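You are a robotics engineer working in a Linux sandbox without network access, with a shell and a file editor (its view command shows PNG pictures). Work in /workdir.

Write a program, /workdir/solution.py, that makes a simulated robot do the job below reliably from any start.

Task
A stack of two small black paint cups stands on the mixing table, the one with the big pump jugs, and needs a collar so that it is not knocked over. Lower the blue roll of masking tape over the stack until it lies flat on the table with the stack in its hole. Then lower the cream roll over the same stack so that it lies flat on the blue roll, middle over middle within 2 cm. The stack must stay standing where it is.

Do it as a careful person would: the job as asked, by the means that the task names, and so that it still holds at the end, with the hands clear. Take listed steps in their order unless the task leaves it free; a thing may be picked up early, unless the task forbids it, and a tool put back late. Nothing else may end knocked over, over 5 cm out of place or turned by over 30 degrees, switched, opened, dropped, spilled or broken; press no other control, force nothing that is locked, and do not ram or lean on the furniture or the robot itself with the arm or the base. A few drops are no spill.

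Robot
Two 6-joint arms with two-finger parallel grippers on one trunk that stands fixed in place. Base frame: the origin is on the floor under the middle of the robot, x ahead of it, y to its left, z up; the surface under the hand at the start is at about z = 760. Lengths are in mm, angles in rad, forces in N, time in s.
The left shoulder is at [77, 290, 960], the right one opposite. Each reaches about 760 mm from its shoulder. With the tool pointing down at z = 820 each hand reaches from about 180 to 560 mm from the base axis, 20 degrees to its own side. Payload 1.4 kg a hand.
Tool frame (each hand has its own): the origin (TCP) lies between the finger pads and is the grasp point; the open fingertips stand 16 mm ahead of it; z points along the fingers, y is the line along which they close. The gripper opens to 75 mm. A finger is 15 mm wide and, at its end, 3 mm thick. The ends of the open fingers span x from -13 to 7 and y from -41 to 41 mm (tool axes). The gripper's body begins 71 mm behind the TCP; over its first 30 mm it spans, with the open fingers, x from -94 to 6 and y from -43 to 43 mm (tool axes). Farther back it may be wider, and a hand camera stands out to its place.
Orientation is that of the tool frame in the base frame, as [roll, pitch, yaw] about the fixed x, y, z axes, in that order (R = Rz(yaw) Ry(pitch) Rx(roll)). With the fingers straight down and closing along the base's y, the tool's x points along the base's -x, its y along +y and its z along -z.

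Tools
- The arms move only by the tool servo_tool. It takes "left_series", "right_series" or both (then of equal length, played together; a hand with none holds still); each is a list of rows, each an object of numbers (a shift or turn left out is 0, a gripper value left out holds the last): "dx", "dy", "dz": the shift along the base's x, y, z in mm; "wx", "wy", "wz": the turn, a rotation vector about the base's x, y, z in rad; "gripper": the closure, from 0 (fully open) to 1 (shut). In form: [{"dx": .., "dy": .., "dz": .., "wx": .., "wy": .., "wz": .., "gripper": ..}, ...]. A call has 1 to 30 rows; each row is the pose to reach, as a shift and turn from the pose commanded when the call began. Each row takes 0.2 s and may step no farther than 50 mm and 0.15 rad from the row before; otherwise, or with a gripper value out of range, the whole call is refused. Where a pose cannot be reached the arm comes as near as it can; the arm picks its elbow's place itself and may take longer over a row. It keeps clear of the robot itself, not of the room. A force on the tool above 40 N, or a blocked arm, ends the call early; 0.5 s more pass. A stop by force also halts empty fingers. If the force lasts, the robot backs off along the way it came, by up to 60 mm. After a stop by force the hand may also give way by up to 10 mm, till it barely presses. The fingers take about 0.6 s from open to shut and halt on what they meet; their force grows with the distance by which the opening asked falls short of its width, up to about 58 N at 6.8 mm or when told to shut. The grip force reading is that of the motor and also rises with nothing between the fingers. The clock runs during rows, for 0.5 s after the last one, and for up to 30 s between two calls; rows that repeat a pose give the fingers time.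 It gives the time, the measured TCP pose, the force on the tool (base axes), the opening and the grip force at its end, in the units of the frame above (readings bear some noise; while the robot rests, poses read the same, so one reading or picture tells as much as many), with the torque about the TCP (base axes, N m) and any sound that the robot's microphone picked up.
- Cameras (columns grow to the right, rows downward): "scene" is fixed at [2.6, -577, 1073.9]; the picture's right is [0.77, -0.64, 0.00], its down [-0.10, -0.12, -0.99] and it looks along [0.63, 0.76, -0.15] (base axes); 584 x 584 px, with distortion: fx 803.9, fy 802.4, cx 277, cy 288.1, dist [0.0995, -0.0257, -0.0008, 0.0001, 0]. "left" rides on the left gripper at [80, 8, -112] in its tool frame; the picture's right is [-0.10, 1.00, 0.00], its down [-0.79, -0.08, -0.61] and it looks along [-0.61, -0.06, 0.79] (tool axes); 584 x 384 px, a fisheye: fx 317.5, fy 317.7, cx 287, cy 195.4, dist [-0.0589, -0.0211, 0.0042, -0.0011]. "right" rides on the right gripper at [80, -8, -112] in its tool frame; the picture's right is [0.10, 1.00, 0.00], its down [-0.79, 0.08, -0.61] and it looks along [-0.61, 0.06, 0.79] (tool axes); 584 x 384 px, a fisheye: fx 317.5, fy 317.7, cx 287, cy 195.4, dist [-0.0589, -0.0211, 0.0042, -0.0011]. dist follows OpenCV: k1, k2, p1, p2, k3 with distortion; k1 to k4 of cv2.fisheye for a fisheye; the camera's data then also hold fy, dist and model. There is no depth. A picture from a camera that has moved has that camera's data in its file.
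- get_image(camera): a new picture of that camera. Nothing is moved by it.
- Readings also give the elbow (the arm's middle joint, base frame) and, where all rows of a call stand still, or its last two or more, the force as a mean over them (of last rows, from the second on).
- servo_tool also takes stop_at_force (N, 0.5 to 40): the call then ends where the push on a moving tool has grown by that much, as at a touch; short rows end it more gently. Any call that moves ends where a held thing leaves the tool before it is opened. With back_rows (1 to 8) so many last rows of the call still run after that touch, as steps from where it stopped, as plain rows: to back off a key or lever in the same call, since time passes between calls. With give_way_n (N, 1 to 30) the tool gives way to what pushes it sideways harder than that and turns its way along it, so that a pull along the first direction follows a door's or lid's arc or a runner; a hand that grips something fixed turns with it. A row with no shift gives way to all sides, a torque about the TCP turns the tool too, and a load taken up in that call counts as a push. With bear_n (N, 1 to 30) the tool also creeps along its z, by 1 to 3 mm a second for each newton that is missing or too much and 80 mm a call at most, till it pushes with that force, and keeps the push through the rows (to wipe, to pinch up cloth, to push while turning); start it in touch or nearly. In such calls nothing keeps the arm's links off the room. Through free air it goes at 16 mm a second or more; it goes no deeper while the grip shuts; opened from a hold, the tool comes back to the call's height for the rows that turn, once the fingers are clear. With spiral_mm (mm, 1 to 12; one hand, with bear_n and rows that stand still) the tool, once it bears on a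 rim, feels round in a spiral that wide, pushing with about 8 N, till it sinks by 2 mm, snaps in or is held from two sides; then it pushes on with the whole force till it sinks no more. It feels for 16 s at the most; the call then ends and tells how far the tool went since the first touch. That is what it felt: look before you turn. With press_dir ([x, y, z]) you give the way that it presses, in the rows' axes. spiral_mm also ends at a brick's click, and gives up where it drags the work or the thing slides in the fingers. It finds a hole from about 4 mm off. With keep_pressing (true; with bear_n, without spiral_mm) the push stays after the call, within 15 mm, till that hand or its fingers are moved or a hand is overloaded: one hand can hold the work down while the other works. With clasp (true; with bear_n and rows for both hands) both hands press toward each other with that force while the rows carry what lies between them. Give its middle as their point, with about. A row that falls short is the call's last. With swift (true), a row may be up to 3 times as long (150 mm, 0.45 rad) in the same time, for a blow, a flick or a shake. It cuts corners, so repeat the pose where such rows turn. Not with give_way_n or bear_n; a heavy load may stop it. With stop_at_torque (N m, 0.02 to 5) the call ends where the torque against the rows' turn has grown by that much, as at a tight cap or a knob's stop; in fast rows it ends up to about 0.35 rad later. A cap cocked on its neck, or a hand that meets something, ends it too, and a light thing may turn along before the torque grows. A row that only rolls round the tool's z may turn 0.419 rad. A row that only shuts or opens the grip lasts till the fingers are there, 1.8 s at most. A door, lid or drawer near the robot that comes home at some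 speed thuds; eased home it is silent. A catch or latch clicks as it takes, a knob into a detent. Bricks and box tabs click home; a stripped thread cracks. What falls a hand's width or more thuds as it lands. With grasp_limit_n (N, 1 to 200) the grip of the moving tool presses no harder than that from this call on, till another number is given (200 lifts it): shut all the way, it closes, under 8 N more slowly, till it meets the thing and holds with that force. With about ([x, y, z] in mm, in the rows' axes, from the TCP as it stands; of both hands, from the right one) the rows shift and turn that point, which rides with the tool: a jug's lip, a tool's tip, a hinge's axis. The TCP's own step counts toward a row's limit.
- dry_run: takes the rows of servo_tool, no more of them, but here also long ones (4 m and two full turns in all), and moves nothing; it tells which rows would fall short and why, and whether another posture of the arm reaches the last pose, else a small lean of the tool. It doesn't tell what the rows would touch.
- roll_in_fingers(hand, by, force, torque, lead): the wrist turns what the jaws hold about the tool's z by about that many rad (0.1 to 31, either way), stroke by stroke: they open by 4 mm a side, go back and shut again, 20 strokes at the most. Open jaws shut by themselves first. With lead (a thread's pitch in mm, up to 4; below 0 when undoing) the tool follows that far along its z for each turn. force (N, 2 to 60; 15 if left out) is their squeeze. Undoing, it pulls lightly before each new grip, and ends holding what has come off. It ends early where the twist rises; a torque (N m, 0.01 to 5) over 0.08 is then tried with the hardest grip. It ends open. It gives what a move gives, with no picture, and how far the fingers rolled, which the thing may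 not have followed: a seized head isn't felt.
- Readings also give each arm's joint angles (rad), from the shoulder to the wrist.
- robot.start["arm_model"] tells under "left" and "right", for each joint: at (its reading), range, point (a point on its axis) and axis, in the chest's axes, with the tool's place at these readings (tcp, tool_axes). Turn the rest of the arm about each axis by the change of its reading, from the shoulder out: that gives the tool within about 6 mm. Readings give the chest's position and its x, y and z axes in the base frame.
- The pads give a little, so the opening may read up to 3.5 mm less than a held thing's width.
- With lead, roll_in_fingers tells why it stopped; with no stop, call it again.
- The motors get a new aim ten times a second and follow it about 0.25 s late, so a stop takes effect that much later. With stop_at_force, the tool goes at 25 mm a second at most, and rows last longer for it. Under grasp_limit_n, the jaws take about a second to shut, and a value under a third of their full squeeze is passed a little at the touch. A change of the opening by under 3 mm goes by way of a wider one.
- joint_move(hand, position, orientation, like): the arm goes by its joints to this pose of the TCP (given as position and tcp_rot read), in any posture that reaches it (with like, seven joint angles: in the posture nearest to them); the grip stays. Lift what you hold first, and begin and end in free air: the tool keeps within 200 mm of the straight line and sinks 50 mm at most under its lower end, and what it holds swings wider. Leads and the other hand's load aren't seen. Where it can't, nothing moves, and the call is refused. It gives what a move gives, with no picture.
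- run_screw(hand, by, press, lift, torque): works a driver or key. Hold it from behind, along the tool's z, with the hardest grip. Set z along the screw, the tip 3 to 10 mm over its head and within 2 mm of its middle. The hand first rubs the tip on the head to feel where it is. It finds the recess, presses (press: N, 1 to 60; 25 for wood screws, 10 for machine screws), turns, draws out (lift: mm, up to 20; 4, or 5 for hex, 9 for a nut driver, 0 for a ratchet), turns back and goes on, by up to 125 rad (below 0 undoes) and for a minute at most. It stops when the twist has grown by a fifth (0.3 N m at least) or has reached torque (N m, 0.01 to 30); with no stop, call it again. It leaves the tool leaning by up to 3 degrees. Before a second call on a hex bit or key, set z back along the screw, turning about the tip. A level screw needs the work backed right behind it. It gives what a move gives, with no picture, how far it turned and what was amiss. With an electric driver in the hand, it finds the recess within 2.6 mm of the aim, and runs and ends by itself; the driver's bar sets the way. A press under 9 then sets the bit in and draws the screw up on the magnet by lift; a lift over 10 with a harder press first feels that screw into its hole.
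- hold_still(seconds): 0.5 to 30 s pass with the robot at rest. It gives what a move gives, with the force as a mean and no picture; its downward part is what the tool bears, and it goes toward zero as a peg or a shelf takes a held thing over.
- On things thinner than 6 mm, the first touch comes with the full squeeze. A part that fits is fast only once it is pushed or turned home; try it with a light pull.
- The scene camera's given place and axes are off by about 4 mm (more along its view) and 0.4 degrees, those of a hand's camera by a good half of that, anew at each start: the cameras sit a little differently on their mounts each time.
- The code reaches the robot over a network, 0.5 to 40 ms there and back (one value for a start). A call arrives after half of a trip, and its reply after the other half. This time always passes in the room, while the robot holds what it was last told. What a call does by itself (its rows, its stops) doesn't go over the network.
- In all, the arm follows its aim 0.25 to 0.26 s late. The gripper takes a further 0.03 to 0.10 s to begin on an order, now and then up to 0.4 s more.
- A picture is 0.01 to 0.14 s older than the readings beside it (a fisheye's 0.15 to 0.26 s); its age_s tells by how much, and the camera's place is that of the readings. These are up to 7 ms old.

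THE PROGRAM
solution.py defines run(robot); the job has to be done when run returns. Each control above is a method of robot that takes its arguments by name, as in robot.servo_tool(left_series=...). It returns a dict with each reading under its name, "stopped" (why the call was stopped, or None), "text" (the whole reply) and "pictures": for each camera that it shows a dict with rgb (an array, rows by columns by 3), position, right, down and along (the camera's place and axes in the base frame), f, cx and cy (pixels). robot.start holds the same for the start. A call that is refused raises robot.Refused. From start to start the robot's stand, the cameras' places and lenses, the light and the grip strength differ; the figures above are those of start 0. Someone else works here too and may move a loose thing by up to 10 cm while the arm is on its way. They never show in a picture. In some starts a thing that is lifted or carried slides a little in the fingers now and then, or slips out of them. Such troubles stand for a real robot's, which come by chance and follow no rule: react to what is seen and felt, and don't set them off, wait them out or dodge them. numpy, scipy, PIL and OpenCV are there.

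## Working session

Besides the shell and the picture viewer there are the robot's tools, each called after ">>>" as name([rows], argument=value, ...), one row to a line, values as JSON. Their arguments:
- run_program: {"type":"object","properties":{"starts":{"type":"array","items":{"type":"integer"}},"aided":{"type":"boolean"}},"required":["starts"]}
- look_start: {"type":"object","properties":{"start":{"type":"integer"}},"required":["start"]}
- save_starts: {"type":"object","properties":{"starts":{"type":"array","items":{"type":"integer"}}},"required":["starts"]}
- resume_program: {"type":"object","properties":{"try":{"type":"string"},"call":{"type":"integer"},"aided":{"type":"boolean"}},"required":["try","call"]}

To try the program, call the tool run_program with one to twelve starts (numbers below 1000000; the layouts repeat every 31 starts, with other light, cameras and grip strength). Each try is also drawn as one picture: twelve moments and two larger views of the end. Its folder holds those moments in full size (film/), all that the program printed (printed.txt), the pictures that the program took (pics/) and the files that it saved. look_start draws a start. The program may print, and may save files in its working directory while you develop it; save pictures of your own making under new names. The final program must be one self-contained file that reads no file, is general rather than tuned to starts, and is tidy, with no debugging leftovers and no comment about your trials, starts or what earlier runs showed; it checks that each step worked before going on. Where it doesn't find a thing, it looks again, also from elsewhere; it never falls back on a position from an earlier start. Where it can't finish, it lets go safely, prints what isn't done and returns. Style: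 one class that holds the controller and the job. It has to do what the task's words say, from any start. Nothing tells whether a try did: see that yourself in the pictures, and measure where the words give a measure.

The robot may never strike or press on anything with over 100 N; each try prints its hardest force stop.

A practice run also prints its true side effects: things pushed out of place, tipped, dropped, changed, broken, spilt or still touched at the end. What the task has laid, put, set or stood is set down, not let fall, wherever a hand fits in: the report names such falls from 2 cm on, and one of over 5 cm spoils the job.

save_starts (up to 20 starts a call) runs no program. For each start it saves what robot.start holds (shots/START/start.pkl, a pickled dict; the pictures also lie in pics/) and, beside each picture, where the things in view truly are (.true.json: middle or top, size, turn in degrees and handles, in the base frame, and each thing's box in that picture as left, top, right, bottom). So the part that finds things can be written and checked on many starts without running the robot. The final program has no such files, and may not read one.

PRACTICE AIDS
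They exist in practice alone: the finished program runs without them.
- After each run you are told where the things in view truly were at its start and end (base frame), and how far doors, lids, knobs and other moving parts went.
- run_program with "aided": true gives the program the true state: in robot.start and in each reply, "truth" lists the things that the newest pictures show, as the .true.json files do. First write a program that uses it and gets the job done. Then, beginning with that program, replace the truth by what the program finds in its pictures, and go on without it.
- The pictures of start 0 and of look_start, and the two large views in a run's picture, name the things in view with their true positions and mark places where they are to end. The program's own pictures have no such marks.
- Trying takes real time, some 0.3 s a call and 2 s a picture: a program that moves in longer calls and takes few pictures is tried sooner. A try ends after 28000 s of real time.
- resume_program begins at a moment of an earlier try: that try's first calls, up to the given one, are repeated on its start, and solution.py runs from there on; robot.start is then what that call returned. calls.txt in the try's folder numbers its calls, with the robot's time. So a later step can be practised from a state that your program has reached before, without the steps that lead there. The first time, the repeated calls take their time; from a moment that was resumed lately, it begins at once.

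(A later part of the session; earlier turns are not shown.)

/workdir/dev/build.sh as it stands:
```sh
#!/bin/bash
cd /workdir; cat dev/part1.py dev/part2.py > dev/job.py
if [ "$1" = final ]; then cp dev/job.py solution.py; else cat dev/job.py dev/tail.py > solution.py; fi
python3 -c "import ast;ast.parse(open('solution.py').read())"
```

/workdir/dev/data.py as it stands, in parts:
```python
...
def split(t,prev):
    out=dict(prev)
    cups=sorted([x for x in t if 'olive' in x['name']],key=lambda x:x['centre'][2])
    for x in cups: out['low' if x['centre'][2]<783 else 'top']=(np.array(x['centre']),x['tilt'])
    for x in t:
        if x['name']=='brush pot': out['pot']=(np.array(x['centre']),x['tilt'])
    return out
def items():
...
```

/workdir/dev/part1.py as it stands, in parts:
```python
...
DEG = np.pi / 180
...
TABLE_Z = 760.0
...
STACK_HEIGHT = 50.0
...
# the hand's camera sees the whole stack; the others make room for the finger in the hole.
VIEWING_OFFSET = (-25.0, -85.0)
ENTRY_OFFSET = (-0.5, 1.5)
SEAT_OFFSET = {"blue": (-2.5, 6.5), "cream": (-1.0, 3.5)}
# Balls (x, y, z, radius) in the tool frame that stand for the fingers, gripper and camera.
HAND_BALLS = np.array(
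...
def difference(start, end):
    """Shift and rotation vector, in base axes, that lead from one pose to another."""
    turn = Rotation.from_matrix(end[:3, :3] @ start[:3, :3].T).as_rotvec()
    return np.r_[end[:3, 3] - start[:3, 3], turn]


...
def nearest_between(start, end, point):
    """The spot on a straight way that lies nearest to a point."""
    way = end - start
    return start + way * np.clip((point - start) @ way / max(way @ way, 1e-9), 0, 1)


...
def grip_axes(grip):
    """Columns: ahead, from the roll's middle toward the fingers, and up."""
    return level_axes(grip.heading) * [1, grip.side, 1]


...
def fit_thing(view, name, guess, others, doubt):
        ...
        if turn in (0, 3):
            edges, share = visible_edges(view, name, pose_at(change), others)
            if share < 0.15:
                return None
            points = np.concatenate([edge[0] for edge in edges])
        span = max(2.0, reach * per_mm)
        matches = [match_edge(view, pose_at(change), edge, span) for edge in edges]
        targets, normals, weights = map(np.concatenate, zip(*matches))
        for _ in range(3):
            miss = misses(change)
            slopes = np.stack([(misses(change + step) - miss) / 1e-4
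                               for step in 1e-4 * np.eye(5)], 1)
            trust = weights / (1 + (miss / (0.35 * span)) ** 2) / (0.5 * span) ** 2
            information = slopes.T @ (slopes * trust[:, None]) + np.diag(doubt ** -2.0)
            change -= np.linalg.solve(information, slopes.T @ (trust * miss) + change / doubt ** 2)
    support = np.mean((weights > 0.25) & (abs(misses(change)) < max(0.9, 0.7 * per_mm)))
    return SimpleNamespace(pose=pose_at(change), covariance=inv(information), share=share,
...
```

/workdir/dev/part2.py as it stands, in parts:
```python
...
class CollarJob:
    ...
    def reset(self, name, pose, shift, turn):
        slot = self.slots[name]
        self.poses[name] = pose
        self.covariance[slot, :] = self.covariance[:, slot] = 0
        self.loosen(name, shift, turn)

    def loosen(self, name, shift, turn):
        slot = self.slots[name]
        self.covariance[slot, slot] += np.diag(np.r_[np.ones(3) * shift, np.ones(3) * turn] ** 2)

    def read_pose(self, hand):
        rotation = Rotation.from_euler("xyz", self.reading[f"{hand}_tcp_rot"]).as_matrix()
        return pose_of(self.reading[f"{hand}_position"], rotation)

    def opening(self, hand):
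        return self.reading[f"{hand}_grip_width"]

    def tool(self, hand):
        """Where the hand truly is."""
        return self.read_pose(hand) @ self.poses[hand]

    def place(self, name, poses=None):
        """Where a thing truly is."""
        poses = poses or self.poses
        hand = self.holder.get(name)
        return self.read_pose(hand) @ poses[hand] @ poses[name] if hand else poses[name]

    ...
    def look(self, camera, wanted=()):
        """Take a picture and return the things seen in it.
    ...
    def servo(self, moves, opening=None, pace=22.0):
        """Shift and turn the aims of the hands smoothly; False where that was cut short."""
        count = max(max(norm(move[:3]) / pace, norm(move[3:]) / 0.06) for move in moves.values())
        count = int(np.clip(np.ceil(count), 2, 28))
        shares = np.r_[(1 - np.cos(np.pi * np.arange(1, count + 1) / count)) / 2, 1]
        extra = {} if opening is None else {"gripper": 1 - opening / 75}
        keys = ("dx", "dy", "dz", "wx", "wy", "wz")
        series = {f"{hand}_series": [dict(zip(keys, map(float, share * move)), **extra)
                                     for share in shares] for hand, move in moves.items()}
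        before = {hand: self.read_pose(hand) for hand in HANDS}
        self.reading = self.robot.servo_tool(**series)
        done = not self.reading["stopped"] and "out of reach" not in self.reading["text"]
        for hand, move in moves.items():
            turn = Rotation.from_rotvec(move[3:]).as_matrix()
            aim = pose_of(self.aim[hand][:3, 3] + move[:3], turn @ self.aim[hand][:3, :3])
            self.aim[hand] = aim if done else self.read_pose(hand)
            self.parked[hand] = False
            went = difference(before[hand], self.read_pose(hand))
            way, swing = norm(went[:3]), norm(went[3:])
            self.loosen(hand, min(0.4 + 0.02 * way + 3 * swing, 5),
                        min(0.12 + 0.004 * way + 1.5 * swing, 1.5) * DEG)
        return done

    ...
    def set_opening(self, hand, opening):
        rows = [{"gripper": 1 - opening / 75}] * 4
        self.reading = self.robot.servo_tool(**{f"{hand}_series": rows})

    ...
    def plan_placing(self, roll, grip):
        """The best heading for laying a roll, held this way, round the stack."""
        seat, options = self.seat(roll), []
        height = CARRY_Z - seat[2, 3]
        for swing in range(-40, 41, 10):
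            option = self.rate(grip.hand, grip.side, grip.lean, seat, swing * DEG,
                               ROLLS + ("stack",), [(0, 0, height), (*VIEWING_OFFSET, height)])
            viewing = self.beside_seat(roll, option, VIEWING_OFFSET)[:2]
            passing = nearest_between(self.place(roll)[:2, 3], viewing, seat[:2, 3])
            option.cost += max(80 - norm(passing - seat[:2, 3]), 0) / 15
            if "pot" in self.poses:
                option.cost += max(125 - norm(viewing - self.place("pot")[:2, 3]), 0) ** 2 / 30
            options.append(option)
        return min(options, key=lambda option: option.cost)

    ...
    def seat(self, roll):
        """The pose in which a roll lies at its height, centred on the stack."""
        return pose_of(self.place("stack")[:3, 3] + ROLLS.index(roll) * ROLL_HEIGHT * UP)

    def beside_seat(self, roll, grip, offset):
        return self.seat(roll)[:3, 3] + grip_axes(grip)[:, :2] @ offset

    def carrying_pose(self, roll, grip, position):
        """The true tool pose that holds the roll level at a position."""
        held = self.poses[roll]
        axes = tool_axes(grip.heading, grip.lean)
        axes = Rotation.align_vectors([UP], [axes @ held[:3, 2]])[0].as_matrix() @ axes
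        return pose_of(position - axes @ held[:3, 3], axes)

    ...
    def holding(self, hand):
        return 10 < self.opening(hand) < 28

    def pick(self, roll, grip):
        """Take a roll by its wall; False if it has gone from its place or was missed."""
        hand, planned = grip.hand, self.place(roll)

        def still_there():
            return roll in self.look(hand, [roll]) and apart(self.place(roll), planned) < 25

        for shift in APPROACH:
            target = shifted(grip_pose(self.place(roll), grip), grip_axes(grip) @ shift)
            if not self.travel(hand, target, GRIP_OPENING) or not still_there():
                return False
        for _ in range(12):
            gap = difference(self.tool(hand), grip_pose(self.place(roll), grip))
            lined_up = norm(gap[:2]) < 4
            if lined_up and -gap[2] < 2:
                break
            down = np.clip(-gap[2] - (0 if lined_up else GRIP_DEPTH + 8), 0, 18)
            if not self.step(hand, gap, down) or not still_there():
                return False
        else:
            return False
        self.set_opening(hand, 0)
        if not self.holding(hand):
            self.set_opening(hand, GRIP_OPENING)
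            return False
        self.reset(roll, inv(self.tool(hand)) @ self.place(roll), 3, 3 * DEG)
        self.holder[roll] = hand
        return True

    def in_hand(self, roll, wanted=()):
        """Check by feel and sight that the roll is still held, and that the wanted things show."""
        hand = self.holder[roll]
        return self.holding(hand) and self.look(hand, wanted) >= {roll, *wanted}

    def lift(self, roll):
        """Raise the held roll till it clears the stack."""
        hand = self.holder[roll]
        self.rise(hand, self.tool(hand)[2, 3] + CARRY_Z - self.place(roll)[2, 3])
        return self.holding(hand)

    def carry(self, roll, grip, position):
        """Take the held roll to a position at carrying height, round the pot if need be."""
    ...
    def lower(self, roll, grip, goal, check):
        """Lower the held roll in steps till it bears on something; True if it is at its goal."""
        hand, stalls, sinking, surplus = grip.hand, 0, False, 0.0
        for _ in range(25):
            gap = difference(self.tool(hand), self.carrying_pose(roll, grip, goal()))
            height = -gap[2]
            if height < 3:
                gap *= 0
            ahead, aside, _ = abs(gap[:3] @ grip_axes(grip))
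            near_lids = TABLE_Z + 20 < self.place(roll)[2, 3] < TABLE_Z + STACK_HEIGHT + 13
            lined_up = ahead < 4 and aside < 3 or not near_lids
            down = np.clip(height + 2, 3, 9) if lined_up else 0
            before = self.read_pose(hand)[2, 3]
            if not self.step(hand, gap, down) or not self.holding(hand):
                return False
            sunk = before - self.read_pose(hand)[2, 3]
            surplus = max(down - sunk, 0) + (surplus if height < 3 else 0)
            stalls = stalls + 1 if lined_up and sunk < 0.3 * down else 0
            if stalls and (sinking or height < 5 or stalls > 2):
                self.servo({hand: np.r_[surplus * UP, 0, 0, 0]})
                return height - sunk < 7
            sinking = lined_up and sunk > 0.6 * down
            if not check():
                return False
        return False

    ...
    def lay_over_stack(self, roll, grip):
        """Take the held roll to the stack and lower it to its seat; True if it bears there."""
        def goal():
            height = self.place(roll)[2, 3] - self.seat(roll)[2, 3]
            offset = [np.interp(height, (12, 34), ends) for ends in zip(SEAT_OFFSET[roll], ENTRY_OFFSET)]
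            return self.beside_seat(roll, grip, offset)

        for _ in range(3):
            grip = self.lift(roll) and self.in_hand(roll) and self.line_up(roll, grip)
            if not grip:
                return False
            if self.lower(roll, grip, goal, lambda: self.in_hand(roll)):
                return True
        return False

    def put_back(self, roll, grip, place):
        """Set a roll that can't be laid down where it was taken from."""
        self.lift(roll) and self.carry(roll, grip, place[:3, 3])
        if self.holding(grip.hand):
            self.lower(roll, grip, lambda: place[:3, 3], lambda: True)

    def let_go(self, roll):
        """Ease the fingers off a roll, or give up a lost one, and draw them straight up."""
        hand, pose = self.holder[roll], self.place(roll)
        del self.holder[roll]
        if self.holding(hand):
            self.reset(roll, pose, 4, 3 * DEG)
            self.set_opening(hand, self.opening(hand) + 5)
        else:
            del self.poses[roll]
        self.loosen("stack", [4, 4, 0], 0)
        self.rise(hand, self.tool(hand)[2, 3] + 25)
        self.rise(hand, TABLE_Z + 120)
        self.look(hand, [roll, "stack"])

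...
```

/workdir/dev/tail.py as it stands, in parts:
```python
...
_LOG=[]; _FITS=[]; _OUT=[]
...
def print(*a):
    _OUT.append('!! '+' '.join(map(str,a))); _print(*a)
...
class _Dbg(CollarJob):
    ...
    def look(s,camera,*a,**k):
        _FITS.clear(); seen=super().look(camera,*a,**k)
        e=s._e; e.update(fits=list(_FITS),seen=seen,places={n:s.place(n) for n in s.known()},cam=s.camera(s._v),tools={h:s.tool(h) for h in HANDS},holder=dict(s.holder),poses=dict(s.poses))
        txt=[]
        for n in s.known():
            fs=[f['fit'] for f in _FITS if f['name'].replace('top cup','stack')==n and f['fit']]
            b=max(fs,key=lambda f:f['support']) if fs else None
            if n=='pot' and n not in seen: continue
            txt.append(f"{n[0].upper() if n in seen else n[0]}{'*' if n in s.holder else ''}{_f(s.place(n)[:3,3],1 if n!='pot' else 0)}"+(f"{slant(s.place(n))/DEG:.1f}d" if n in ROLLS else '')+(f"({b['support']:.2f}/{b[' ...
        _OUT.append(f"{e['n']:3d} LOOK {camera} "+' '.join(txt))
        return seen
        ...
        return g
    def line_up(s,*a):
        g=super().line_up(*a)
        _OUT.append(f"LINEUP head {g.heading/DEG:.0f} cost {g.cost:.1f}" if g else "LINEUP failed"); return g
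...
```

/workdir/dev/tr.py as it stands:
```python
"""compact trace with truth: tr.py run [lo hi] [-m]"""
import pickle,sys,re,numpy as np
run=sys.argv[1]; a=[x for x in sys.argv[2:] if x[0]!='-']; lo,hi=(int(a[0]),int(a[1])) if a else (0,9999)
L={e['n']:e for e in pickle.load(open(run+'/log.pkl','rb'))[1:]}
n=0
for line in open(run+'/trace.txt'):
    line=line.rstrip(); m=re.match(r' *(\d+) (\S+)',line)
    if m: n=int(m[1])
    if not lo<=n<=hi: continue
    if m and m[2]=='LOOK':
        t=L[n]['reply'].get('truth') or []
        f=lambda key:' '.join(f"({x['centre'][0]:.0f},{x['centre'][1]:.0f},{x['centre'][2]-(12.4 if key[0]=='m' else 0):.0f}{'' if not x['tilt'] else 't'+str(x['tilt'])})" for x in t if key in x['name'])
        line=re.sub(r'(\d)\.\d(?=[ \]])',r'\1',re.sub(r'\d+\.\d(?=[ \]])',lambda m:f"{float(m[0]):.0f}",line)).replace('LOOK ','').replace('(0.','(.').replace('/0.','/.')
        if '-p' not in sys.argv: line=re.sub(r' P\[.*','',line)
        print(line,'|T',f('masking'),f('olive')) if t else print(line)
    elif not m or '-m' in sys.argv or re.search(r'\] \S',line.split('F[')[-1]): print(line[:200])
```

```bash
cd /workdir && python3 - <<'E'
s=open('dev/part2.py').read()
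def rep(a,b):
    global s
    assert s.count(a)==1,(s.count(a),a); s=s.replace(a,b)
rep('''            passing = nearest_between(self.place(roll)[:2, 3], viewing, seat[:2, 3])
            option.cost += max(80 - norm(passing - seat[:2, 3]), 0) / 15
''','''            option.cost += norm(viewing - self.place(roll)[:2, 3]) / 35
''')
rep('''            went = difference(before[hand], self.read_pose(hand))
            way, swing = norm(went[:3]), norm(went[3:])
            self.loosen(hand, min(0.4 + 0.02 * way + 3 * swing, 5),
                        min(0.12 + 0.004 * way + 1.5 * swing, 1.5) * DEG)
''','''            self.note_move(hand, difference(before[hand], self.read_pose(hand)))
''')
rep('''    def read_pose(self, hand):''','''    def note_move(self, hand, went):
        """Play and give in the joints change a hand's error as it moves."""
        way, swing = norm(went[:3]), norm(went[3:])
        self.loosen(hand, min(0.4 + 0.03 * way + 3 * swing, 5),
                    min(0.12 + 0.004 * way + 1.5 * swing, 1.5) * DEG)

    def note_grasp(self, roll, hand):
        self.reset(roll, inv(self.tool(hand)) @ self.place(roll), 3, 3 * DEG)
        self.holder[roll] = hand

    def note_release(self, roll):
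        """A roll that is let go stays about where it was; a lost one has to be found anew."""
        self.reset(roll, self.place(roll), 4, 3 * DEG)
        self.loosen("stack", [4, 4, 0], 0)
        if not self.holding(self.holder.pop(roll)):
            del self.poses[roll]

    def read_pose(self, hand):''')
rep('''        self.reset(roll, inv(self.tool(hand)) @ self.place(roll), 3, 3 * DEG)
        self.holder[roll] = hand
        return True
''','''        self.note_grasp(roll, hand)
        return True
''')
rep('''        hand, pose = self.holder[roll], self.place(roll)
        del self.holder[roll]
        if self.holding(hand):
            self.reset(roll, pose, 4, 3 * DEG)
            self.set_opening(hand, self.opening(hand) + 5)
        else:
            del self.poses[roll]
        self.loosen("stack", [4, 4, 0], 0)
''','''        hand = self.holder[roll]
        self.note_release(roll)
        if self.holding(hand):
            self.set_opening(hand, self.opening(hand) + 5)
''')
rep('''        def goal():
            height = self.place(roll)[2, 3] - self.seat(roll)[2, 3]
            offset = [np.interp(height, (12, 34), ends) for ends in zip(SEAT_OFFSET[roll], ENTRY_OFFSET)]
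            return self.beside_seat(roll, grip, offset)

        for _ in range(3):''','''        for _ in range(3):''')
rep('''            if self.lower(roll, grip, goal, lambda: self.in_hand(roll)):''','''            if self.lower(roll, grip, lambda: self.way_down(roll, grip), lambda: self.in_hand(roll)):''')
rep('''    def carrying_pose(self''','''    def way_down(self, roll, grip):
        """Where to aim a roll: it starts down centred, then shifts to make room for the finger."""
        final = SEAT_OFFSET
        if roll == "cream":
            to_blue = (self.place("blue") - self.seat(roll))[:3, 3] @ grip_axes(grip)
            final = np.clip(to_blue[:2], *CREAM_OFFSETS)
        entered = TABLE_Z + STACK_HEIGHT - self.place(roll)[2, 3]
        share = np.interp(entered, (5, 25) if roll == "blue" else (-8, 8), (0, 1))
        return self.beside_seat(roll, grip, ENTRY_OFFSET + share * (final - ENTRY_OFFSET))

    def carrying_pose(self''')
rep('''        self.lift(roll) and self.carry(roll, grip, place[:3, 3])
        if self.holding(grip.hand):
            self.lower(roll, grip, lambda: place[:3, 3], lambda: True)
''','''        if self.holding(grip.hand) and self.lift(roll):
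            self.carry(roll, grip, place[:3, 3])
        if self.holding(grip.hand):
            self.lower(roll, grip, lambda: place[:3, 3], lambda: True)
''')
rep('''            lined_up = ahead < 4 and aside < 3 or not near_lids''','''            lined_up = ahead < 4 and aside < 3.5 or not near_lids''')
rep('''near_lids = TABLE_Z + 20 <''','''near_lids = TABLE_Z + 40 <''')
open('dev/part2.py','w').write(s)
s=open('dev/part1.py').read()
rep('''VIEWING_OFFSET = (-25.0, -85.0)
ENTRY_OFFSET = (-0.5, 1.5)
SEAT_OFFSET = {"blue": (-2.5, 6.5), "cream": (-1.0, 3.5)}
''','''VIEWING_OFFSET = np.array([-25.0, -88.0])
ENTRY_OFFSET = np.array([-0.5, 1.5])
SEAT_OFFSET = np.array([-1.5, 7.0])
# The cream roll goes as near to the blue one's middle as these limits allow.
CREAM_OFFSETS = ((-4.0, 2.5), (3.0, 6.0))
''')
open('dev/part1.py','w').write(s)
s=open('dev/tail.py').read()
rep("        _FITS.clear(); seen=super().look(camera,*a,**k)\n","        _FITS.clear(); seen=super().look(camera,*a,**k); s._e['wanted']=set(a[0]) if a else set()\n")
rep("    def line_up(s,*a):","""    def note_grasp(s,*a): _LOG.append(dict(kind='grasp',n=-1,a=a)); super().note_grasp(*a)
    def note_release(s,*a): _LOG.append(dict(kind='release',n=-1,a=a)); super().note_release(*a)
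    def line_up(s,*a):""")
open('dev/tail.py','w').write(s)
E
dev/build.sh; python3 dev/t3.py | head -6; for r in 6 7 8; do python3 dev/tr.py runs/016_start$r 1 4 -p | sed 's/|T.*//' ; done
```

```text
left side -1 head -50 lean 37 cost 3.7 | place -56 3.8 (0.9s)
    left side -1 head -29 lean 34 cost 3.2 | place -46 5.6 (0.8s)
left side -1 head -57 lean 34 cost 2.4 | place -64 2.9 (0.9s)
    left side -1 head -25 lean 31 cost 2.6 | place -54 5.3 (1.7s)
left side -1 head -53 lean 34 cost 2.4 | place -60 3.0 (1.6s)
    left side -1 head -20 lean 31 cost 2.7 | place -50 5.3 (1.5s)
  2 scene B[577 -10 775]0.5d(.85/1.00) C[610 110 776]0.5d(.96/1.00) 
  3 left B[580 -12 776]0.7d(.64/.88) C[612 108 778]0.5d(.68/1.00) S[428 -100 760](.89/1.00) 
  4 right B[586 -9 776]0.6d(.94/1.00) C[616 111 777]0.4d(.93/.70) S[436 -100 760](.88/1.00) P[615 -165 760](.73/.75) 
PLAN blue right side 1 head 49 lean 31 cost 2.0
  2 scene B[541 -60 773]0.3d(.96/1.00) C[574 62 776]0.1d(.94/1.00) S[394 -148 760](.88/1.00) 
  3 left B[543 -60 776]0.3d(.65/.84) C[573 60 776]0.2d(.75/1.00) S[394 -151 760](.93/1.00) 
  4 right B[542 -58 776]0.3d(.94/1.00) C[572 62 776]0.5d(.85/.84) S[392 -148 760](.84/1.00) P[573 -212 760](.73/1.00) 
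PLAN blue right side 1 head 37 lean 31 cost 0.6
  2 scene B[536 -12 771]0.4d(.78/1.00) C[570 109 773]0.2d(.95/1.00) S[398 -98 760](.71/1.00) 
  3 left B[538 -11 776]0.4d(.64/.90) C[569 109 776]0.3d(.67/1.00) S[388 -101 760](.96/1.00) 
  4 right B[540 -11 776]0.2d(.90/1.00) C[570 110 776]0.4d(.79/.59) S[388 -101 760](.92/1.00) P[569 -165 760](.70/.87) 
PLAN blue right side 1 head 31 lean 31 cost 0.3
```

>>> run_program(starts=[9,10,11,12,13,14,15,16,17,18], aided=true)

```text
start 9: the program ran to its end; ended at 156 s after 100 calls; force stops 0; side effects: none; picture: runs/017_start9/film.png
truly, at the start (base frame, mm): masking tape middle [590.0, -10.0, 788.0], turned -90.0 degrees; mixing table top [665.0, -531.0, 760.0], turned -90.0 degrees; masking tape middle [620.0, 110.0, 788.0], turned -90.0 degrees; cup lid middle [440.0, -100.0, 809.0], turned -90.0 degrees; small cup of olive paint middle [440.0, -100.0, 796.0], turned -90.0 degrees; cup lid middle [440.0, -100.0, 784.0], turned -90.0 degrees; small cup of olive paint middle [440.0, -100.0, 771.0], turned -90.0 degrees; wide brush middle [583.0, -164.0, 873.0], turned -2.0 degrees; flat brush middle [631.0, -194.0, 872.0], turned 119.0 degrees; round brush middle [633.0, -137.0, 872.0], turned -122.0 degrees; brush pot middle [615.0, -165.0, 815.0], turned -90.0 degrees; stir stick middle [535.0, -390.0, 761.0], turned -88.0 degrees; mixing cup of coral paint middle [600.0, -360.0, 775.0], turned 67.0 degrees; mixing cup of blue paint middle [660.0, -280.0, 775.0], turned -12.0 degrees; small canvas middle [620.0, 50.0, 768.0], turned 0.0 degrees; mixing cup of yellow paint middle [655.0, -440.0, 775.0], turned -26.0 degrees
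truly, at the end (base frame, mm): masking tape middle [434.0, -105.0, 772.0], turned -95.0 degrees; mixing table top [665.0, -531.0, 760.0], turned -90.0 degrees; masking tape middle [439.0, -102.0, 797.0], turned -106.0 degrees; cup lid middle [444.0, -98.0, 809.0], turned -90.0 degrees; stir stick middle [535.0, -390.0, 761.0], turned -88.0 degrees; small cup of olive paint middle [444.0, -98.0, 796.0], turned -90.0 degrees; wide brush middle [583.0, -164.0, 873.0], turned -2.0 degrees; mixing cup of coral paint middle [600.0, -360.0, 775.0], turned 67.0 degrees; flat brush middle [631.0, -194.0, 872.0], turned 119.0 degrees; round brush middle [633.0, -137.0, 872.0], turned -122.0 degrees; brush pot middle [615.0, -165.0, 815.0], turned -90.0 degrees; mixing cup of white paint middle [595.0, -520.0, 775.0], turned 179.0 degrees; mixing cup of blue paint middle [660.0, -280.0, 775.0], turned -12.0 degrees; mixing cup of yellow paint middle [655.0, -440.0, 775.0], turned -26.0 degrees
Done: both rolls lie round the stack.

start 10: the program ran to its end; ended at 151 s after 98 calls; force stops 0; side effects: none; picture: runs/017_start10/film.png
truly, at the start (base frame, mm): masking tape middle [540.0, -60.0, 788.0], turned -90.0 degrees; mixing table top [615.0, -581.0, 760.0], turned -90.0 degrees; masking tape middle [570.0, 60.0, 788.0], turned -90.0 degrees; cup lid middle [390.0, -150.0, 809.0], turned -90.0 degrees; small cup of olive paint middle [390.0, -150.0, 796.0], turned -90.0 degrees; cup lid middle [390.0, -150.0, 784.0], turned -90.0 degrees; small cup of olive paint middle [390.0, -150.0, 771.0], turned -90.0 degrees; wide brush middle [533.0, -214.0, 873.0], turned -2.0 degrees; round brush middle [583.0, -187.0, 872.0], turned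 -122.0 degrees; flat brush middle [581.0, -244.0, 872.0], turned 119.0 degrees; brush pot middle [565.0, -215.0, 815.0], turned -90.0 degrees; stir stick middle [485.0, -440.0, 761.0], turned -88.0 degrees; mixing cup of coral paint middle [550.0, -410.0, 775.0], turned 67.0 degrees; mixing cup of blue paint middle [610.0, -330.0, 775.0], turned -12.0 degrees; small canvas middle [570.0, 0.0, 768.0], turned 0.0 degrees; cup lid middle [715.0, -180.0, 791.0], turned -167.0 degrees
truly, at the end (base frame, mm): masking tape middle [384.0, -154.0, 772.0], turned -101.0 degrees; mixing table top [615.0, -581.0, 760.0], turned -90.0 degrees; masking tape middle [390.0, -152.0, 797.0], turned -120.0 degrees; cup lid middle [394.0, -148.0, 809.0], turned -90.0 degrees; small cup of olive paint middle [394.0, -148.0, 796.0], turned -90.0 degrees; wide brush middle [533.0, -214.0, 873.0], turned -2.0 degrees; stir stick middle [485.0, -440.0, 761.0], turned -88.0 degrees; flat brush middle [581.0, -244.0, 872.0], turned 119.0 degrees; round brush middle [583.0, -187.0, 872.0], turned -122.0 degrees; mixing cup of coral paint middle [550.0, -410.0, 775.0], turned 67.0 degrees; brush pot middle [565.0, -215.0, 815.0], turned -90.0 degrees; mixing cup of blue paint middle [610.0, -330.0, 775.0], turned -12.0 degrees; mixing cup of white paint middle [545.0, -570.0, 775.0], turned 179.0 degrees; mixing cup of yellow paint middle [605.0, -490.0, 775.0], turned -26.0 degrees; cup lid middle [674.0, 428.0, 822.0], turned 4.0 degrees; cup of black paint middle [674.0, 428.0, 806.0], turned 4.0 degrees
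Done: both rolls lie round the stack.

start 11: the program ran to its end; ended at 143 s after 98 calls; force stops 0; side effects: none; picture: runs/017_start11/film.png
truly, at the start (base frame, mm): masking tape middle [540.0, -10.0, 788.0], turned -90.0 degrees; mixing table top [615.0, -531.0, 760.0], turned -90.0 degrees; masking tape middle [570.0, 110.0, 788.0], turned -90.0 degrees; cup lid middle [390.0, -100.0, 809.0], turned -90.0 degrees; small cup of olive paint middle [390.0, -100.0, 796.0], turned -90.0 degrees; cup lid middle [390.0, -100.0, 784.0], turned -90.0 degrees; small cup of olive paint middle [390.0, -100.0, 771.0], turned -90.0 degrees; wide brush middle [533.0, -164.0, 873.0], turned -2.0 degrees; round brush middle [583.0, -137.0, 872.0], turned -122.0 degrees; flat brush middle [581.0, -194.0, 872.0], turned 119.0 degrees; brush pot middle [565.0, -165.0, 815.0], turned -90.0 degrees; small canvas middle [570.0, 50.0, 768.0], turned 0.0 degrees; stir stick middle [485.0, -390.0, 761.0], turned -88.0 degrees; mixing cup of coral paint middle [550.0, -360.0, 775.0], turned 67.0 degrees; mixing cup of blue paint middle [610.0, -280.0, 775.0], turned -12.0 degrees; portion cup middle [710.0, 120.0, 775.0], turned 139.0 degrees
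truly, at the end (base frame, mm): masking tape middle [386.0, -105.0, 772.0], turned -93.0 degrees; mixing table top [615.0, -531.0, 760.0], turned -90.0 degrees; masking tape middle [394.0, -103.0, 797.0], turned -115.0 degrees; stir stick middle [485.0, -390.0, 761.0], turned -88.0 degrees; cup lid middle [397.0, -97.0, 809.0], turned -90.0 degrees; wide brush middle [533.0, -164.0, 873.0], turned -2.0 degrees; small cup of olive paint middle [397.0, -97.0, 796.0], turned -90.0 degrees; flat brush middle [581.0, -194.0, 872.0], turned 119.0 degrees; mixing cup of coral paint middle [550.0, -360.0, 775.0], turned 67.0 degrees; round brush middle [583.0, -137.0, 872.0], turned -122.0 degrees; brush pot middle [565.0, -165.0, 815.0], turned -90.0 degrees; mixing cup of white paint middle [545.0, -520.0, 775.0], turned 179.0 degrees; mixing cup of blue paint middle [610.0, -280.0, 775.0], turned -12.0 degrees; mixing cup of yellow paint middle [605.0, -440.0, 775.0], turned -26.0 degrees; water cup middle [550.0, -625.0, 803.0], turned -90.0 degrees
Done: both rolls lie round the stack.

start 12: the program ran to its end; ended at 165 s after 99 calls; force stops 0; side effects: none; picture: runs/017_start12/film.png
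truly, at the start (base frame, mm): masking tape middle [590.0, -10.0, 788.0], turned -90.0 degrees; mixing table top [665.0, -531.0, 760.0], turned -90.0 degrees; masking tape middle [620.0, 110.0, 788.0], turned -90.0 degrees; cup lid middle [440.0, -100.0, 809.0], turned -90.0 degrees; small cup of olive paint middle [440.0, -100.0, 796.0], turned -90.0 degrees; cup lid middle [440.0, -100.0, 784.0], turned -90.0 degrees; small cup of olive paint middle [440.0, -100.0, 771.0], turned -90.0 degrees; wide brush middle [583.0, -164.0, 873.0], turned -2.0 degrees; round brush middle [633.0, -137.0, 872.0], turned -122.0 degrees; flat brush middle [631.0, -194.0, 872.0], turned 119.0 degrees; brush pot middle [615.0, -165.0, 815.0], turned -90.0 degrees; small canvas middle [620.0, 50.0, 768.0], turned 0.0 degrees; stir stick middle [535.0, -390.0, 761.0], turned -88.0 degrees; mixing cup of coral paint middle [600.0, -360.0, 775.0], turned 67.0 degrees; mixing cup of blue paint middle [660.0, -280.0, 775.0], turned -12.0 degrees
truly, at the end (base frame, mm): masking tape middle [436.0, -94.0, 772.0], turned -97.0 degrees; mixing table top [665.0, -531.0, 760.0], turned -90.0 degrees; masking tape middle [440.0, -105.0, 797.0], turned -100.0 degrees; cup lid middle [444.0, -102.0, 809.0], turned -90.0 degrees; small cup of olive paint middle [444.0, -102.0, 796.0], turned -90.0 degrees; stir stick middle [535.0, -390.0, 761.0], turned -88.0 degrees; wide brush middle [583.0, -164.0, 873.0], turned -2.0 degrees; mixing cup of coral paint middle [600.0, -360.0, 775.0], turned 67.0 degrees; flat brush middle [631.0, -194.0, 872.0], turned 119.0 degrees; brush pot middle [615.0, -165.0, 815.0], turned -90.0 degrees; round brush middle [633.0, -137.0, 872.0], turned -122.0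 degrees; mixing cup of white paint middle [595.0, -520.0, 775.0], turned 179.0 degrees; mixing cup of blue paint middle [660.0, -280.0, 775.0], turned -12.0 degrees; mixing cup of yellow paint middle [655.0, -440.0, 775.0], turned -26.0 degrees
Done: both rolls lie round the stack.

start 13: the program ran to its end; ended at 161 s after 98 calls; force stops 0; side effects: none; picture: runs/017_start13/film.png
truly, at the start (base frame, mm): masking tape middle [540.0, -60.0, 788.0], turned -90.0 degrees; mixing table top [615.0, -581.0, 760.0], turned -90.0 degrees; masking tape middle [570.0, 60.0, 788.0], turned -90.0 degrees; cup lid middle [390.0, -150.0, 809.0], turned -90.0 degrees; small cup of olive paint middle [390.0, -150.0, 796.0], turned -90.0 degrees; cup lid middle [390.0, -150.0, 784.0], turned -90.0 degrees; small cup of olive paint middle [390.0, -150.0, 771.0], turned -90.0 degrees; wide brush middle [533.0, -214.0, 873.0], turned -2.0 degrees; round brush middle [583.0, -187.0, 872.0], turned -122.0 degrees; small canvas middle [570.0, 0.0, 768.0], turned 0.0 degrees; flat brush middle [581.0, -244.0, 872.0], turned 119.0 degrees; brush pot middle [565.0, -215.0, 815.0], turned -90.0 degrees; stir stick middle [485.0, -440.0, 761.0], turned -88.0 degrees; mixing cup of blue paint middle [610.0, -330.0, 775.0], turned -12.0 degrees; portion cup middle [710.0, 70.0, 775.0], turned 139.0 degrees; mixing cup of coral paint middle [550.0, -410.0, 775.0], turned 67.0 degrees
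truly, at the end (base frame, mm): masking tape middle [384.0, -154.0, 772.0], turned -98.0 degrees; mixing table top [615.0, -581.0, 760.0], turned -90.0 degrees; masking tape middle [392.0, -155.0, 797.0], turned -120.0 degrees; cup lid middle [396.0, -148.0, 809.0], turned -89.0 degrees; small cup of olive paint middle [396.0, -148.0, 796.0], turned -89.0 degrees; wide brush middle [533.0, -214.0, 873.0], turned -2.0 degrees; stir stick middle [485.0, -440.0, 761.0], turned -88.0 degrees; flat brush middle [581.0, -244.0, 872.0], turned 119.0 degrees; round brush middle [583.0, -187.0, 872.0], turned -122.0 degrees; mixing cup of coral paint middle [550.0, -410.0, 775.0], turned 67.0 degrees; brush pot middle [565.0, -215.0, 815.0], turned -90.0 degrees; mixing cup of blue paint middle [610.0, -330.0, 775.0], turned -12.0 degrees; mixing cup of white paint middle [545.0, -570.0, 775.0], turned 179.0 degrees; mixing cup of yellow paint middle [605.0, -490.0, 775.0], turned -26.0 degrees; cup lid middle [674.0, 428.0, 822.0], turned 4.0 degrees; cup of black paint middle [674.0, 428.0, 806.0], turned 4.0 degrees
Done: both rolls lie round the stack.

start 14: the program ran to its end; ended at 157 s after 102 calls; force stops 0; side effects: none; picture: runs/017_start14/film.png
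truly, at the start (base frame, mm): masking tape middle [540.0, -10.0, 788.0], turned -90.0 degrees; mixing table top [615.0, -531.0, 760.0], turned -90.0 degrees; masking tape middle [570.0, 110.0, 788.0], turned -90.0 degrees; cup lid middle [390.0, -100.0, 809.0], turned -90.0 degrees; small cup of olive paint middle [390.0, -100.0, 796.0], turned -90.0 degrees; cup lid middle [390.0, -100.0, 784.0], turned -90.0 degrees; wide brush middle [533.0, -164.0, 873.0], turned -2.0 degrees; small cup of olive paint middle [390.0, -100.0, 771.0], turned -90.0 degrees; flat brush middle [581.0, -194.0, 872.0], turned 119.0 degrees; round brush middle [583.0, -137.0, 872.0], turned -122.0 degrees; brush pot middle [565.0, -165.0, 815.0], turned -90.0 degrees; stir stick middle [485.0, -390.0, 761.0], turned -88.0 degrees; mixing cup of coral paint middle [550.0, -360.0, 775.0], turned 67.0 degrees; mixing cup of blue paint middle [610.0, -280.0, 775.0], turned -12.0 degrees; small canvas middle [570.0, 50.0, 768.0], turned 0.0 degrees; spare cup of pink paint middle [705.0, -215.0, 775.0], turned -111.0 degrees
truly, at the end (base frame, mm): masking tape middle [383.0, -103.0, 772.0], turned -97.0 degrees; mixing table top [615.0, -531.0, 760.0], turned -90.0 degrees; masking tape middle [388.0, -101.0, 797.0], turned -121.0 degrees; stir stick middle [485.0, -390.0, 761.0], turned -88.0 degrees; cup lid middle [393.0, -99.0, 809.0], turned -90.0 degrees; wide brush middle [533.0, -164.0, 873.0], turned -2.0 degrees; small cup of olive paint middle [393.0, -99.0, 796.0], turned -90.0 degrees; mixing cup of coral paint middle [550.0, -360.0, 775.0], turned 67.0 degrees; flat brush middle [581.0, -194.0, 872.0], turned 119.0 degrees; round brush middle [583.0, -137.0, 872.0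], turned -122.0 degrees; brush pot middle [565.0, -165.0, 815.0], turned -90.0 degrees; mixing cup of white paint middle [545.0, -520.0, 775.0], turned 179.0 degrees; mixing cup of blue paint middle [610.0, -280.0, 775.0], turned -12.0 degrees; mixing cup of yellow paint middle [605.0, -440.0, 775.0], turned -26.0 degrees; water cup middle [550.0, -625.0, 803.0], turned -90.0 degrees; cup lid middle [674.0, 478.0, 822.0], turned 4.0 degrees
Done: both rolls lie round the stack.

start 15: the program ran to its end; ended at 158 s after 98 calls; force stops 0; side effects: none; picture: runs/017_start15/film.png
truly, at the start (base frame, mm): masking tape middle [590.0, -10.0, 788.0], turned -90.0 degrees; mixing table top [665.0, -531.0, 760.0], turned -90.0 degrees; masking tape middle [620.0, 110.0, 788.0], turned -90.0 degrees; cup lid middle [440.0, -100.0, 809.0], turned -90.0 degrees; small cup of olive paint middle [440.0, -100.0, 796.0], turned -90.0 degrees; cup lid middle [440.0, -100.0, 784.0], turned -90.0 degrees; small cup of olive paint middle [440.0, -100.0, 771.0], turned -90.0 degrees; wide brush middle [583.0, -164.0, 873.0], turned -2.0 degrees; round brush middle [633.0, -137.0, 872.0], turned -122.0 degrees; flat brush middle [631.0, -194.0, 872.0], turned 119.0 degrees; brush pot middle [615.0, -165.0, 815.0], turned -90.0 degrees; small canvas middle [620.0, 50.0, 768.0], turned 0.0 degrees; stir stick middle [535.0, -390.0, 761.0], turned -88.0 degrees; mixing cup of coral paint middle [600.0, -360.0, 775.0], turned 67.0 degrees; mixing cup of blue paint middle [660.0, -280.0, 775.0], turned -12.0 degrees
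truly, at the end (base frame, mm): masking tape middle [436.0, -95.0, 772.0], turned -98.0 degrees; mixing table top [665.0, -531.0, 760.0], turned -90.0 degrees; masking tape middle [441.0, -105.0, 797.0], turned -111.0 degrees; cup lid middle [443.0, -103.0, 809.0], turned -90.0 degrees; small cup of olive paint middle [443.0, -103.0, 796.0], turned -90.0 degrees; stir stick middle [535.0, -390.0, 761.0], turned -88.0 degrees; wide brush middle [583.0, -164.0, 873.0], turned -2.0 degrees; mixing cup of coral paint middle [600.0, -360.0, 775.0], turned 67.0 degrees; flat brush middle [631.0, -194.0, 872.0], turned 119.0 degrees; brush pot middle [615.0, -165.0, 815.0], turned -90.0 degrees; round brush middle [633.0, -137.0, 872.0], turned -122.0 degrees; mixing cup of white paint middle [595.0, -520.0, 775.0], turned 179.0 degrees; mixing cup of blue paint middle [660.0, -280.0, 775.0], turned -12.0 degrees; mixing cup of yellow paint middle [655.0, -440.0, 775.0], turned -26.0 degrees
Done: both rolls lie round the stack.

start 16: the program ran to its end; ended at 189 s after 120 calls; force stops 0; side effects: none; picture: runs/017_start16/film.png
truly, at the start (base frame, mm): masking tape middle [540.0, -60.0, 788.0], turned -90.0 degrees; mixing table top [615.0, -581.0, 760.0], turned -90.0 degrees; masking tape middle [570.0, 60.0, 788.0], turned -90.0 degrees; cup lid middle [390.0, -150.0, 809.0], turned -90.0 degrees; small cup of olive paint middle [390.0, -150.0, 796.0], turned -90.0 degrees; cup lid middle [390.0, -150.0, 784.0], turned -90.0 degrees; small cup of olive paint middle [390.0, -150.0, 771.0], turned -90.0 degrees; wide brush middle [533.0, -214.0, 873.0], turned -2.0 degrees; round brush middle [583.0, -187.0, 872.0], turned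 -122.0 degrees; flat brush middle [581.0, -244.0, 872.0], turned 119.0 degrees; brush pot middle [565.0, -215.0, 815.0], turned -90.0 degrees; small canvas middle [570.0, 0.0, 768.0], turned 0.0 degrees; stir stick middle [485.0, -440.0, 761.0], turned -88.0 degrees; mixing cup of blue paint middle [610.0, -330.0, 775.0], turned -12.0 degrees; mixing cup of coral paint middle [550.0, -410.0, 775.0], turned 67.0 degrees; portion cup middle [710.0, 70.0, 775.0], turned 139.0 degrees
truly, at the end (base frame, mm): masking tape middle [385.0, -154.0, 772.0], turned -86.0 degrees; mixing table top [615.0, -581.0, 760.0], turned -90.0 degrees; masking tape middle [391.0, -153.0, 797.0], turned -114.0 degrees; cup lid middle [394.0, -148.0, 809.0], turned -91.0 degrees; small cup of olive paint middle [394.0, -148.0, 796.0], turned -91.0 degrees; wide brush middle [533.0, -214.0, 873.0], turned -2.0 degrees; stir stick middle [485.0, -440.0, 761.0], turned -88.0 degrees; flat brush middle [581.0, -244.0, 872.0], turned 119.0 degrees; round brush middle [583.0, -187.0, 872.0], turned -122.0 degrees; mixing cup of coral paint middle [550.0, -410.0, 775.0], turned 67.0 degrees; brush pot middle [565.0, -215.0, 815.0], turned -90.0 degrees; mixing cup of blue paint middle [610.0, -330.0, 775.0], turned -12.0 degrees; mixing cup of white paint middle [545.0, -570.0, 775.0], turned 179.0 degrees; mixing cup of yellow paint middle [605.0, -490.0, 775.0], turned -26.0 degrees; cup lid middle [674.0, 428.0, 822.0], turned 4.0 degrees; cup of black paint middle [674.0, 428.0, 806.0], turned 4.0 degrees
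Done: both rolls lie round the stack.

start 17: the program ran to its end; ended at 211 s after 141 calls; force stops 0; side effects: none; picture: runs/017_start17/film.png
truly, at the start (base frame, mm): masking tape middle [540.0, -10.0, 788.0], turned -90.0 degrees; mixing table top [615.0, -531.0, 760.0], turned -90.0 degrees; masking tape middle [570.0, 110.0, 788.0], turned -90.0 degrees; cup lid middle [390.0, -100.0, 809.0], turned -90.0 degrees; small cup of olive paint middle [390.0, -100.0, 796.0], turned -90.0 degrees; cup lid middle [390.0, -100.0, 784.0], turned -90.0 degrees; small cup of olive paint middle [390.0, -100.0, 771.0], turned -90.0 degrees; wide brush middle [533.0, -164.0, 873.0], turned -2.0 degrees; round brush middle [583.0, -137.0, 872.0], turned -122.0 degrees; flat brush middle [581.0, -194.0, 872.0], turned 119.0 degrees; brush pot middle [565.0, -165.0, 815.0], turned -90.0 degrees; stir stick middle [485.0, -390.0, 761.0], turned -88.0 degrees; mixing cup of coral paint middle [550.0, -360.0, 775.0], turned 67.0 degrees; small canvas middle [570.0, 50.0, 768.0], turned 0.0 degrees; mixing cup of blue paint middle [610.0, -280.0, 775.0], turned -12.0 degrees; cup lid middle [715.0, -130.0, 791.0], turned -167.0 degrees
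truly, at the end (base frame, mm): masking tape middle [385.0, -104.0, 772.0], turned -122.0 degrees; mixing table top [615.0, -531.0, 760.0], turned -90.0 degrees; masking tape middle [389.0, -105.0, 797.0], turned -125.0 degrees; stir stick middle [485.0, -390.0, 761.0], turned -88.0 degrees; cup lid middle [393.0, -99.0, 809.0], turned -90.0 degrees; wide brush middle [533.0, -164.0, 873.0], turned -2.0 degrees; small cup of olive paint middle [393.0, -99.0, 796.0], turned -90.0 degrees; mixing cup of coral paint middle [550.0, -360.0, 775.0], turned 67.0 degrees; flat brush middle [581.0, -194.0, 872.0], turned 119.0 degrees; round brush middle [583.0, -137.0, 872.0], turned -122.0 degrees; brush pot middle [565.0, -165.0, 815.0], turned -90.0 degrees; mixing cup of white paint middle [545.0, -520.0, 775.0], turned 179.0 degrees; mixing cup of blue paint middle [610.0, -280.0, 775.0], turned -12.0 degrees; mixing cup of yellow paint middle [605.0, -440.0, 775.0], turned -26.0 degrees; water cup middle [550.0, -625.0, 803.0], turned -90.0 degrees; cup lid middle [674.0, 478.0, 822.0], turned 4.0 degrees
Done: both rolls lie round the stack.

start 18: the program ran to its end; ended at 271 s after 163 calls; force stops 0; side effects: none; picture: runs/017_start18/film.png
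truly, at the start (base frame, mm): masking tape middle [590.0, -10.0, 788.0], turned -90.0 degrees; mixing table top [665.0, -531.0, 760.0], turned -90.0 degrees; masking tape middle [620.0, 110.0, 788.0], turned -90.0 degrees; cup lid middle [440.0, -100.0, 809.0], turned -90.0 degrees; small cup of olive paint middle [440.0, -100.0, 796.0], turned -90.0 degrees; cup lid middle [440.0, -100.0, 784.0], turned -90.0 degrees; small cup of olive paint middle [440.0, -100.0, 771.0], turned -90.0 degrees; wide brush middle [583.0, -164.0, 873.0], turned -2.0 degrees; round brush middle [633.0, -136.0, 872.0], turned -122.0 degrees; flat brush middle [631.0, -194.0, 872.0], turned 119.0 degrees; brush pot middle [615.0, -165.0, 815.0], turned -90.0 degrees; small canvas middle [620.0, 50.0, 768.0], turned 0.0 degrees; stir stick middle [535.0, -390.0, 761.0], turned -88.0 degrees; mixing cup of coral paint middle [600.0, -360.0, 775.0], turned 67.0 degrees; mixing cup of blue paint middle [660.0, -280.0, 775.0], turned -12.0 degrees
truly, at the end (base frame, mm): masking tape middle [436.0, -94.0, 772.0], turned -93.0 degrees; mixing table top [665.0, -531.0, 760.0], turned -90.0 degrees; masking tape middle [437.0, -99.0, 797.0], turned -104.0 degrees; cup lid middle [443.0, -97.0, 809.0], turned -89.0 degrees; small cup of olive paint middle [443.0, -97.0, 796.0], turned -89.0 degrees; stir stick middle [535.0, -390.0, 761.0], turned -88.0 degrees; wide brush middle [583.0, -164.0, 873.0], turned -2.0 degrees; mixing cup of coral paint middle [600.0, -360.0, 775.0], turned 67.0 degrees; flat brush middle [631.0, -194.0, 872.0], turned 119.0 degrees; round brush middle [633.0, -136.0, 872.0], turned -122.0 degrees; brush pot middle [615.0, -165.0, 815.0], turned -90.0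 degrees; mixing cup of white paint middle [595.0, -520.0, 775.0], turned 179.0 degrees; mixing cup of blue paint middle [660.0, -280.0, 775.0], turned -12.0 degrees; mixing cup of yellow paint middle [655.0, -440.0, 775.0], turned -26.0 degrees
Done: both rolls lie round the stack.
```

```bash
cd /workdir && cat > dev/ev.py <<'E'
"""events and entry margins of aided runs"""
import sys; sys.path.insert(0,'dev')
import pickle,re,glob,numpy as np
from numpy.linalg import norm
for run in sys.argv[1:]:
    L=pickle.load(open(run+'/log.pkl','rb')); out=[]
    for line in open(run+'/trace.txt'):
        line=line.rstrip()
        if line.startswith('PLAN'): p=line.split(); out.append(f"[{p[1][0]}:{p[2][0]}{p[4]},h{p[6]},l{p[8]}]")
        elif 'failed' in line or line.startswith('!!'): out.append(line[:60])
        elif 'stopped' in line or 'reach' in line or 'sound' in line or 'heard' in line: out.append(line.split()[0]+':'+re.sub(r'.*\] +','',line)[:70].replace('stopped in ','').replace('the held thing left the tool','LEFT').split(';')[0])
    print(run[5:],' '.join(out))
    ent=[];prev=None;top=None;tilt=0;hand=None;last={};slides=[]
    for e in L[1:]:
        if e['kind']!='get_image' or 'truth' not in e['reply']: continue
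        t=e['reply']['truth']
        for x in t:
            if 'olive' in x['name']:
                tilt=max(tilt,x['tilt'])
                if x['centre'][2]>783: top=np.array(x['centre'])
        if not e['holder']: prev=None; continue
        (roll,h),=e['holder'].items()
        c=[x for x in t if x['name']=='masking tape']
        if not c or top is None: continue
        c=np.array(min(c,key=lambda x:norm(np.array(x['centre'])-e['places'][roll][:3,3]))['centre']); z=c[2]-12.4
        P=e['poses'][roll][:3,3]
        if prev is not None and norm(P-prev[1])>2: slides.append(f"{e['n']}:{np.round(P-prev[1])}")
        if prev is not None and prev[0]>=810>z and norm(c[:2]-top[:2])<40:
            est=(e['places'][roll]-e['places']['stack'])[:2,3]; ent.append(f"{roll[0]} off {norm(c[:2]-top[:2]):.1f} err {norm(est-(c-top)[:2]):.1f}")
        prev=(z,P)
    if top is not None: print('     entry:',' | '.join(ent),' max cup tilt',tilt,' slides',' '.join(slides))
E
python3 dev/ev.py runs/016_start* $(ls -d runs/017_start* | sort -V)
```

```text
016_start6 [b:r1,h49,l31] [c:l-1,h-29,l34] !! Done: both rolls lie round the stack.
     entry: b off 0.0 err 1.8 | c off 2.2 err 0.4  max cup tilt 0  slides 
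016_start7 [b:r1,h37,l31] 17:row 2 (right hand): LEFT [b:r1,h27,l31] 39:row 2 (right hand): LEFT [b:r1,h28,l31] [c:l-1,h-25,l31] !! Done: both rolls lie round the stack.
     entry: b off 2.2 err 0.6 | c off 2.0 err 1.5  max cup tilt 0  slides 114:[1. 0. 6.]
016_start8 [b:r1,h31,l31] 19:row 11 (right hand): LEFT LINEUP failed [b:r1,h10,l31] [c:l-1,h-20,l31] !! Done: both rolls lie round the stack.
     entry: b off 1.0 err 2.5 | c off 2.2 err 0.6  max cup tilt 0  slides 
017_start9 [b:l-1,h-50,l37] [c:l-1,h-29,l34] !! Done: both rolls lie round the stack.
     entry: b off 2.2 err 0.6 | c off 2.8 err 0.7  max cup tilt 0  slides 
017_start10 [b:l-1,h-57,l34] [c:l-1,h-25,l31] !! Done: both rolls lie round the stack.
     entry: b off 3.0 err 1.0 | c off 2.2 err 1.1  max cup tilt 0  slides 
017_start11 [b:l-1,h-53,l31] [c:l-1,h-21,l31] !! Done: both rolls lie round the stack.
     entry: b off 3.6 err 2.3 | c off 5.4 err 3.5  max cup tilt 0  slides 
017_start12 [b:r1,h49,l31] [c:l-1,h-29,l34] !! Done: both rolls lie round the stack.
     entry: b off 3.2 err 0.7 | c off 3.0 err 1.0  max cup tilt 0  slides 
017_start13 [b:l-1,h-57,l34] [c:l-1,h-26,l31] !! Done: both rolls lie round the stack.
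     entry: b off 3.2 err 1.0 | c off 4.5 err 3.4  max cup tilt 0  slides 
017_start14 [b:l-1,h-52,l31] [c:l-1,h-20,l31] !! Done: both rolls lie round the stack.
     entry: b off 3.6 err 2.4 | c off 2.0 err 0.7  max cup tilt 0  slides 
017_start15 [b:r1,h49,l31] [c:l-1,h-29,l34] !! Done: both rolls lie round the stack.
     entry: b off 1.0 err 0.8 | c off 2.2 err 1.1  max cup tilt 0  slides 
017_start16 [b:l-1,h-57,l31] 17:row 2 (left hand): LEFT [b:l-1,h-48,l31] [c:l-1,h-26,l31] !! Done: both rolls lie round the stack.
     entry: b off 2.2 err 0.4 | c off 3.6 err 1.0  max cup tilt 0  slides 
017_start17 [b:l-1,h-53,l31] 18:row 1 (left hand): LEFT [b:l-1,h-55,l31] 38:row 3 (left hand): LEFT [b:l-1,h-46,l31] [c:l-1,h-21,l31] !! Done: both rolls lie round the stack.
     entry: b off 1.0 err 0.8 | c off 3.6 err 1.1  max cup tilt 0  slides 
017_start18 [b:l-1,h-50,l37] 18:row 2 (left hand): LEFT [b:r1,h36,l31] 37:row 7 (right hand): LEFT [b:r1,h26,l31] 59:row 1 (right hand): LEFT [b:r1,h26,l31] [c:l-1,h-28,l34] !! Done: both rolls lie round the stack.
     entry: b off 1.0 err 0.8 | c off 2.2 err 0.6  max cup tilt 0  slides 136:[-2.  0.  1.]
```

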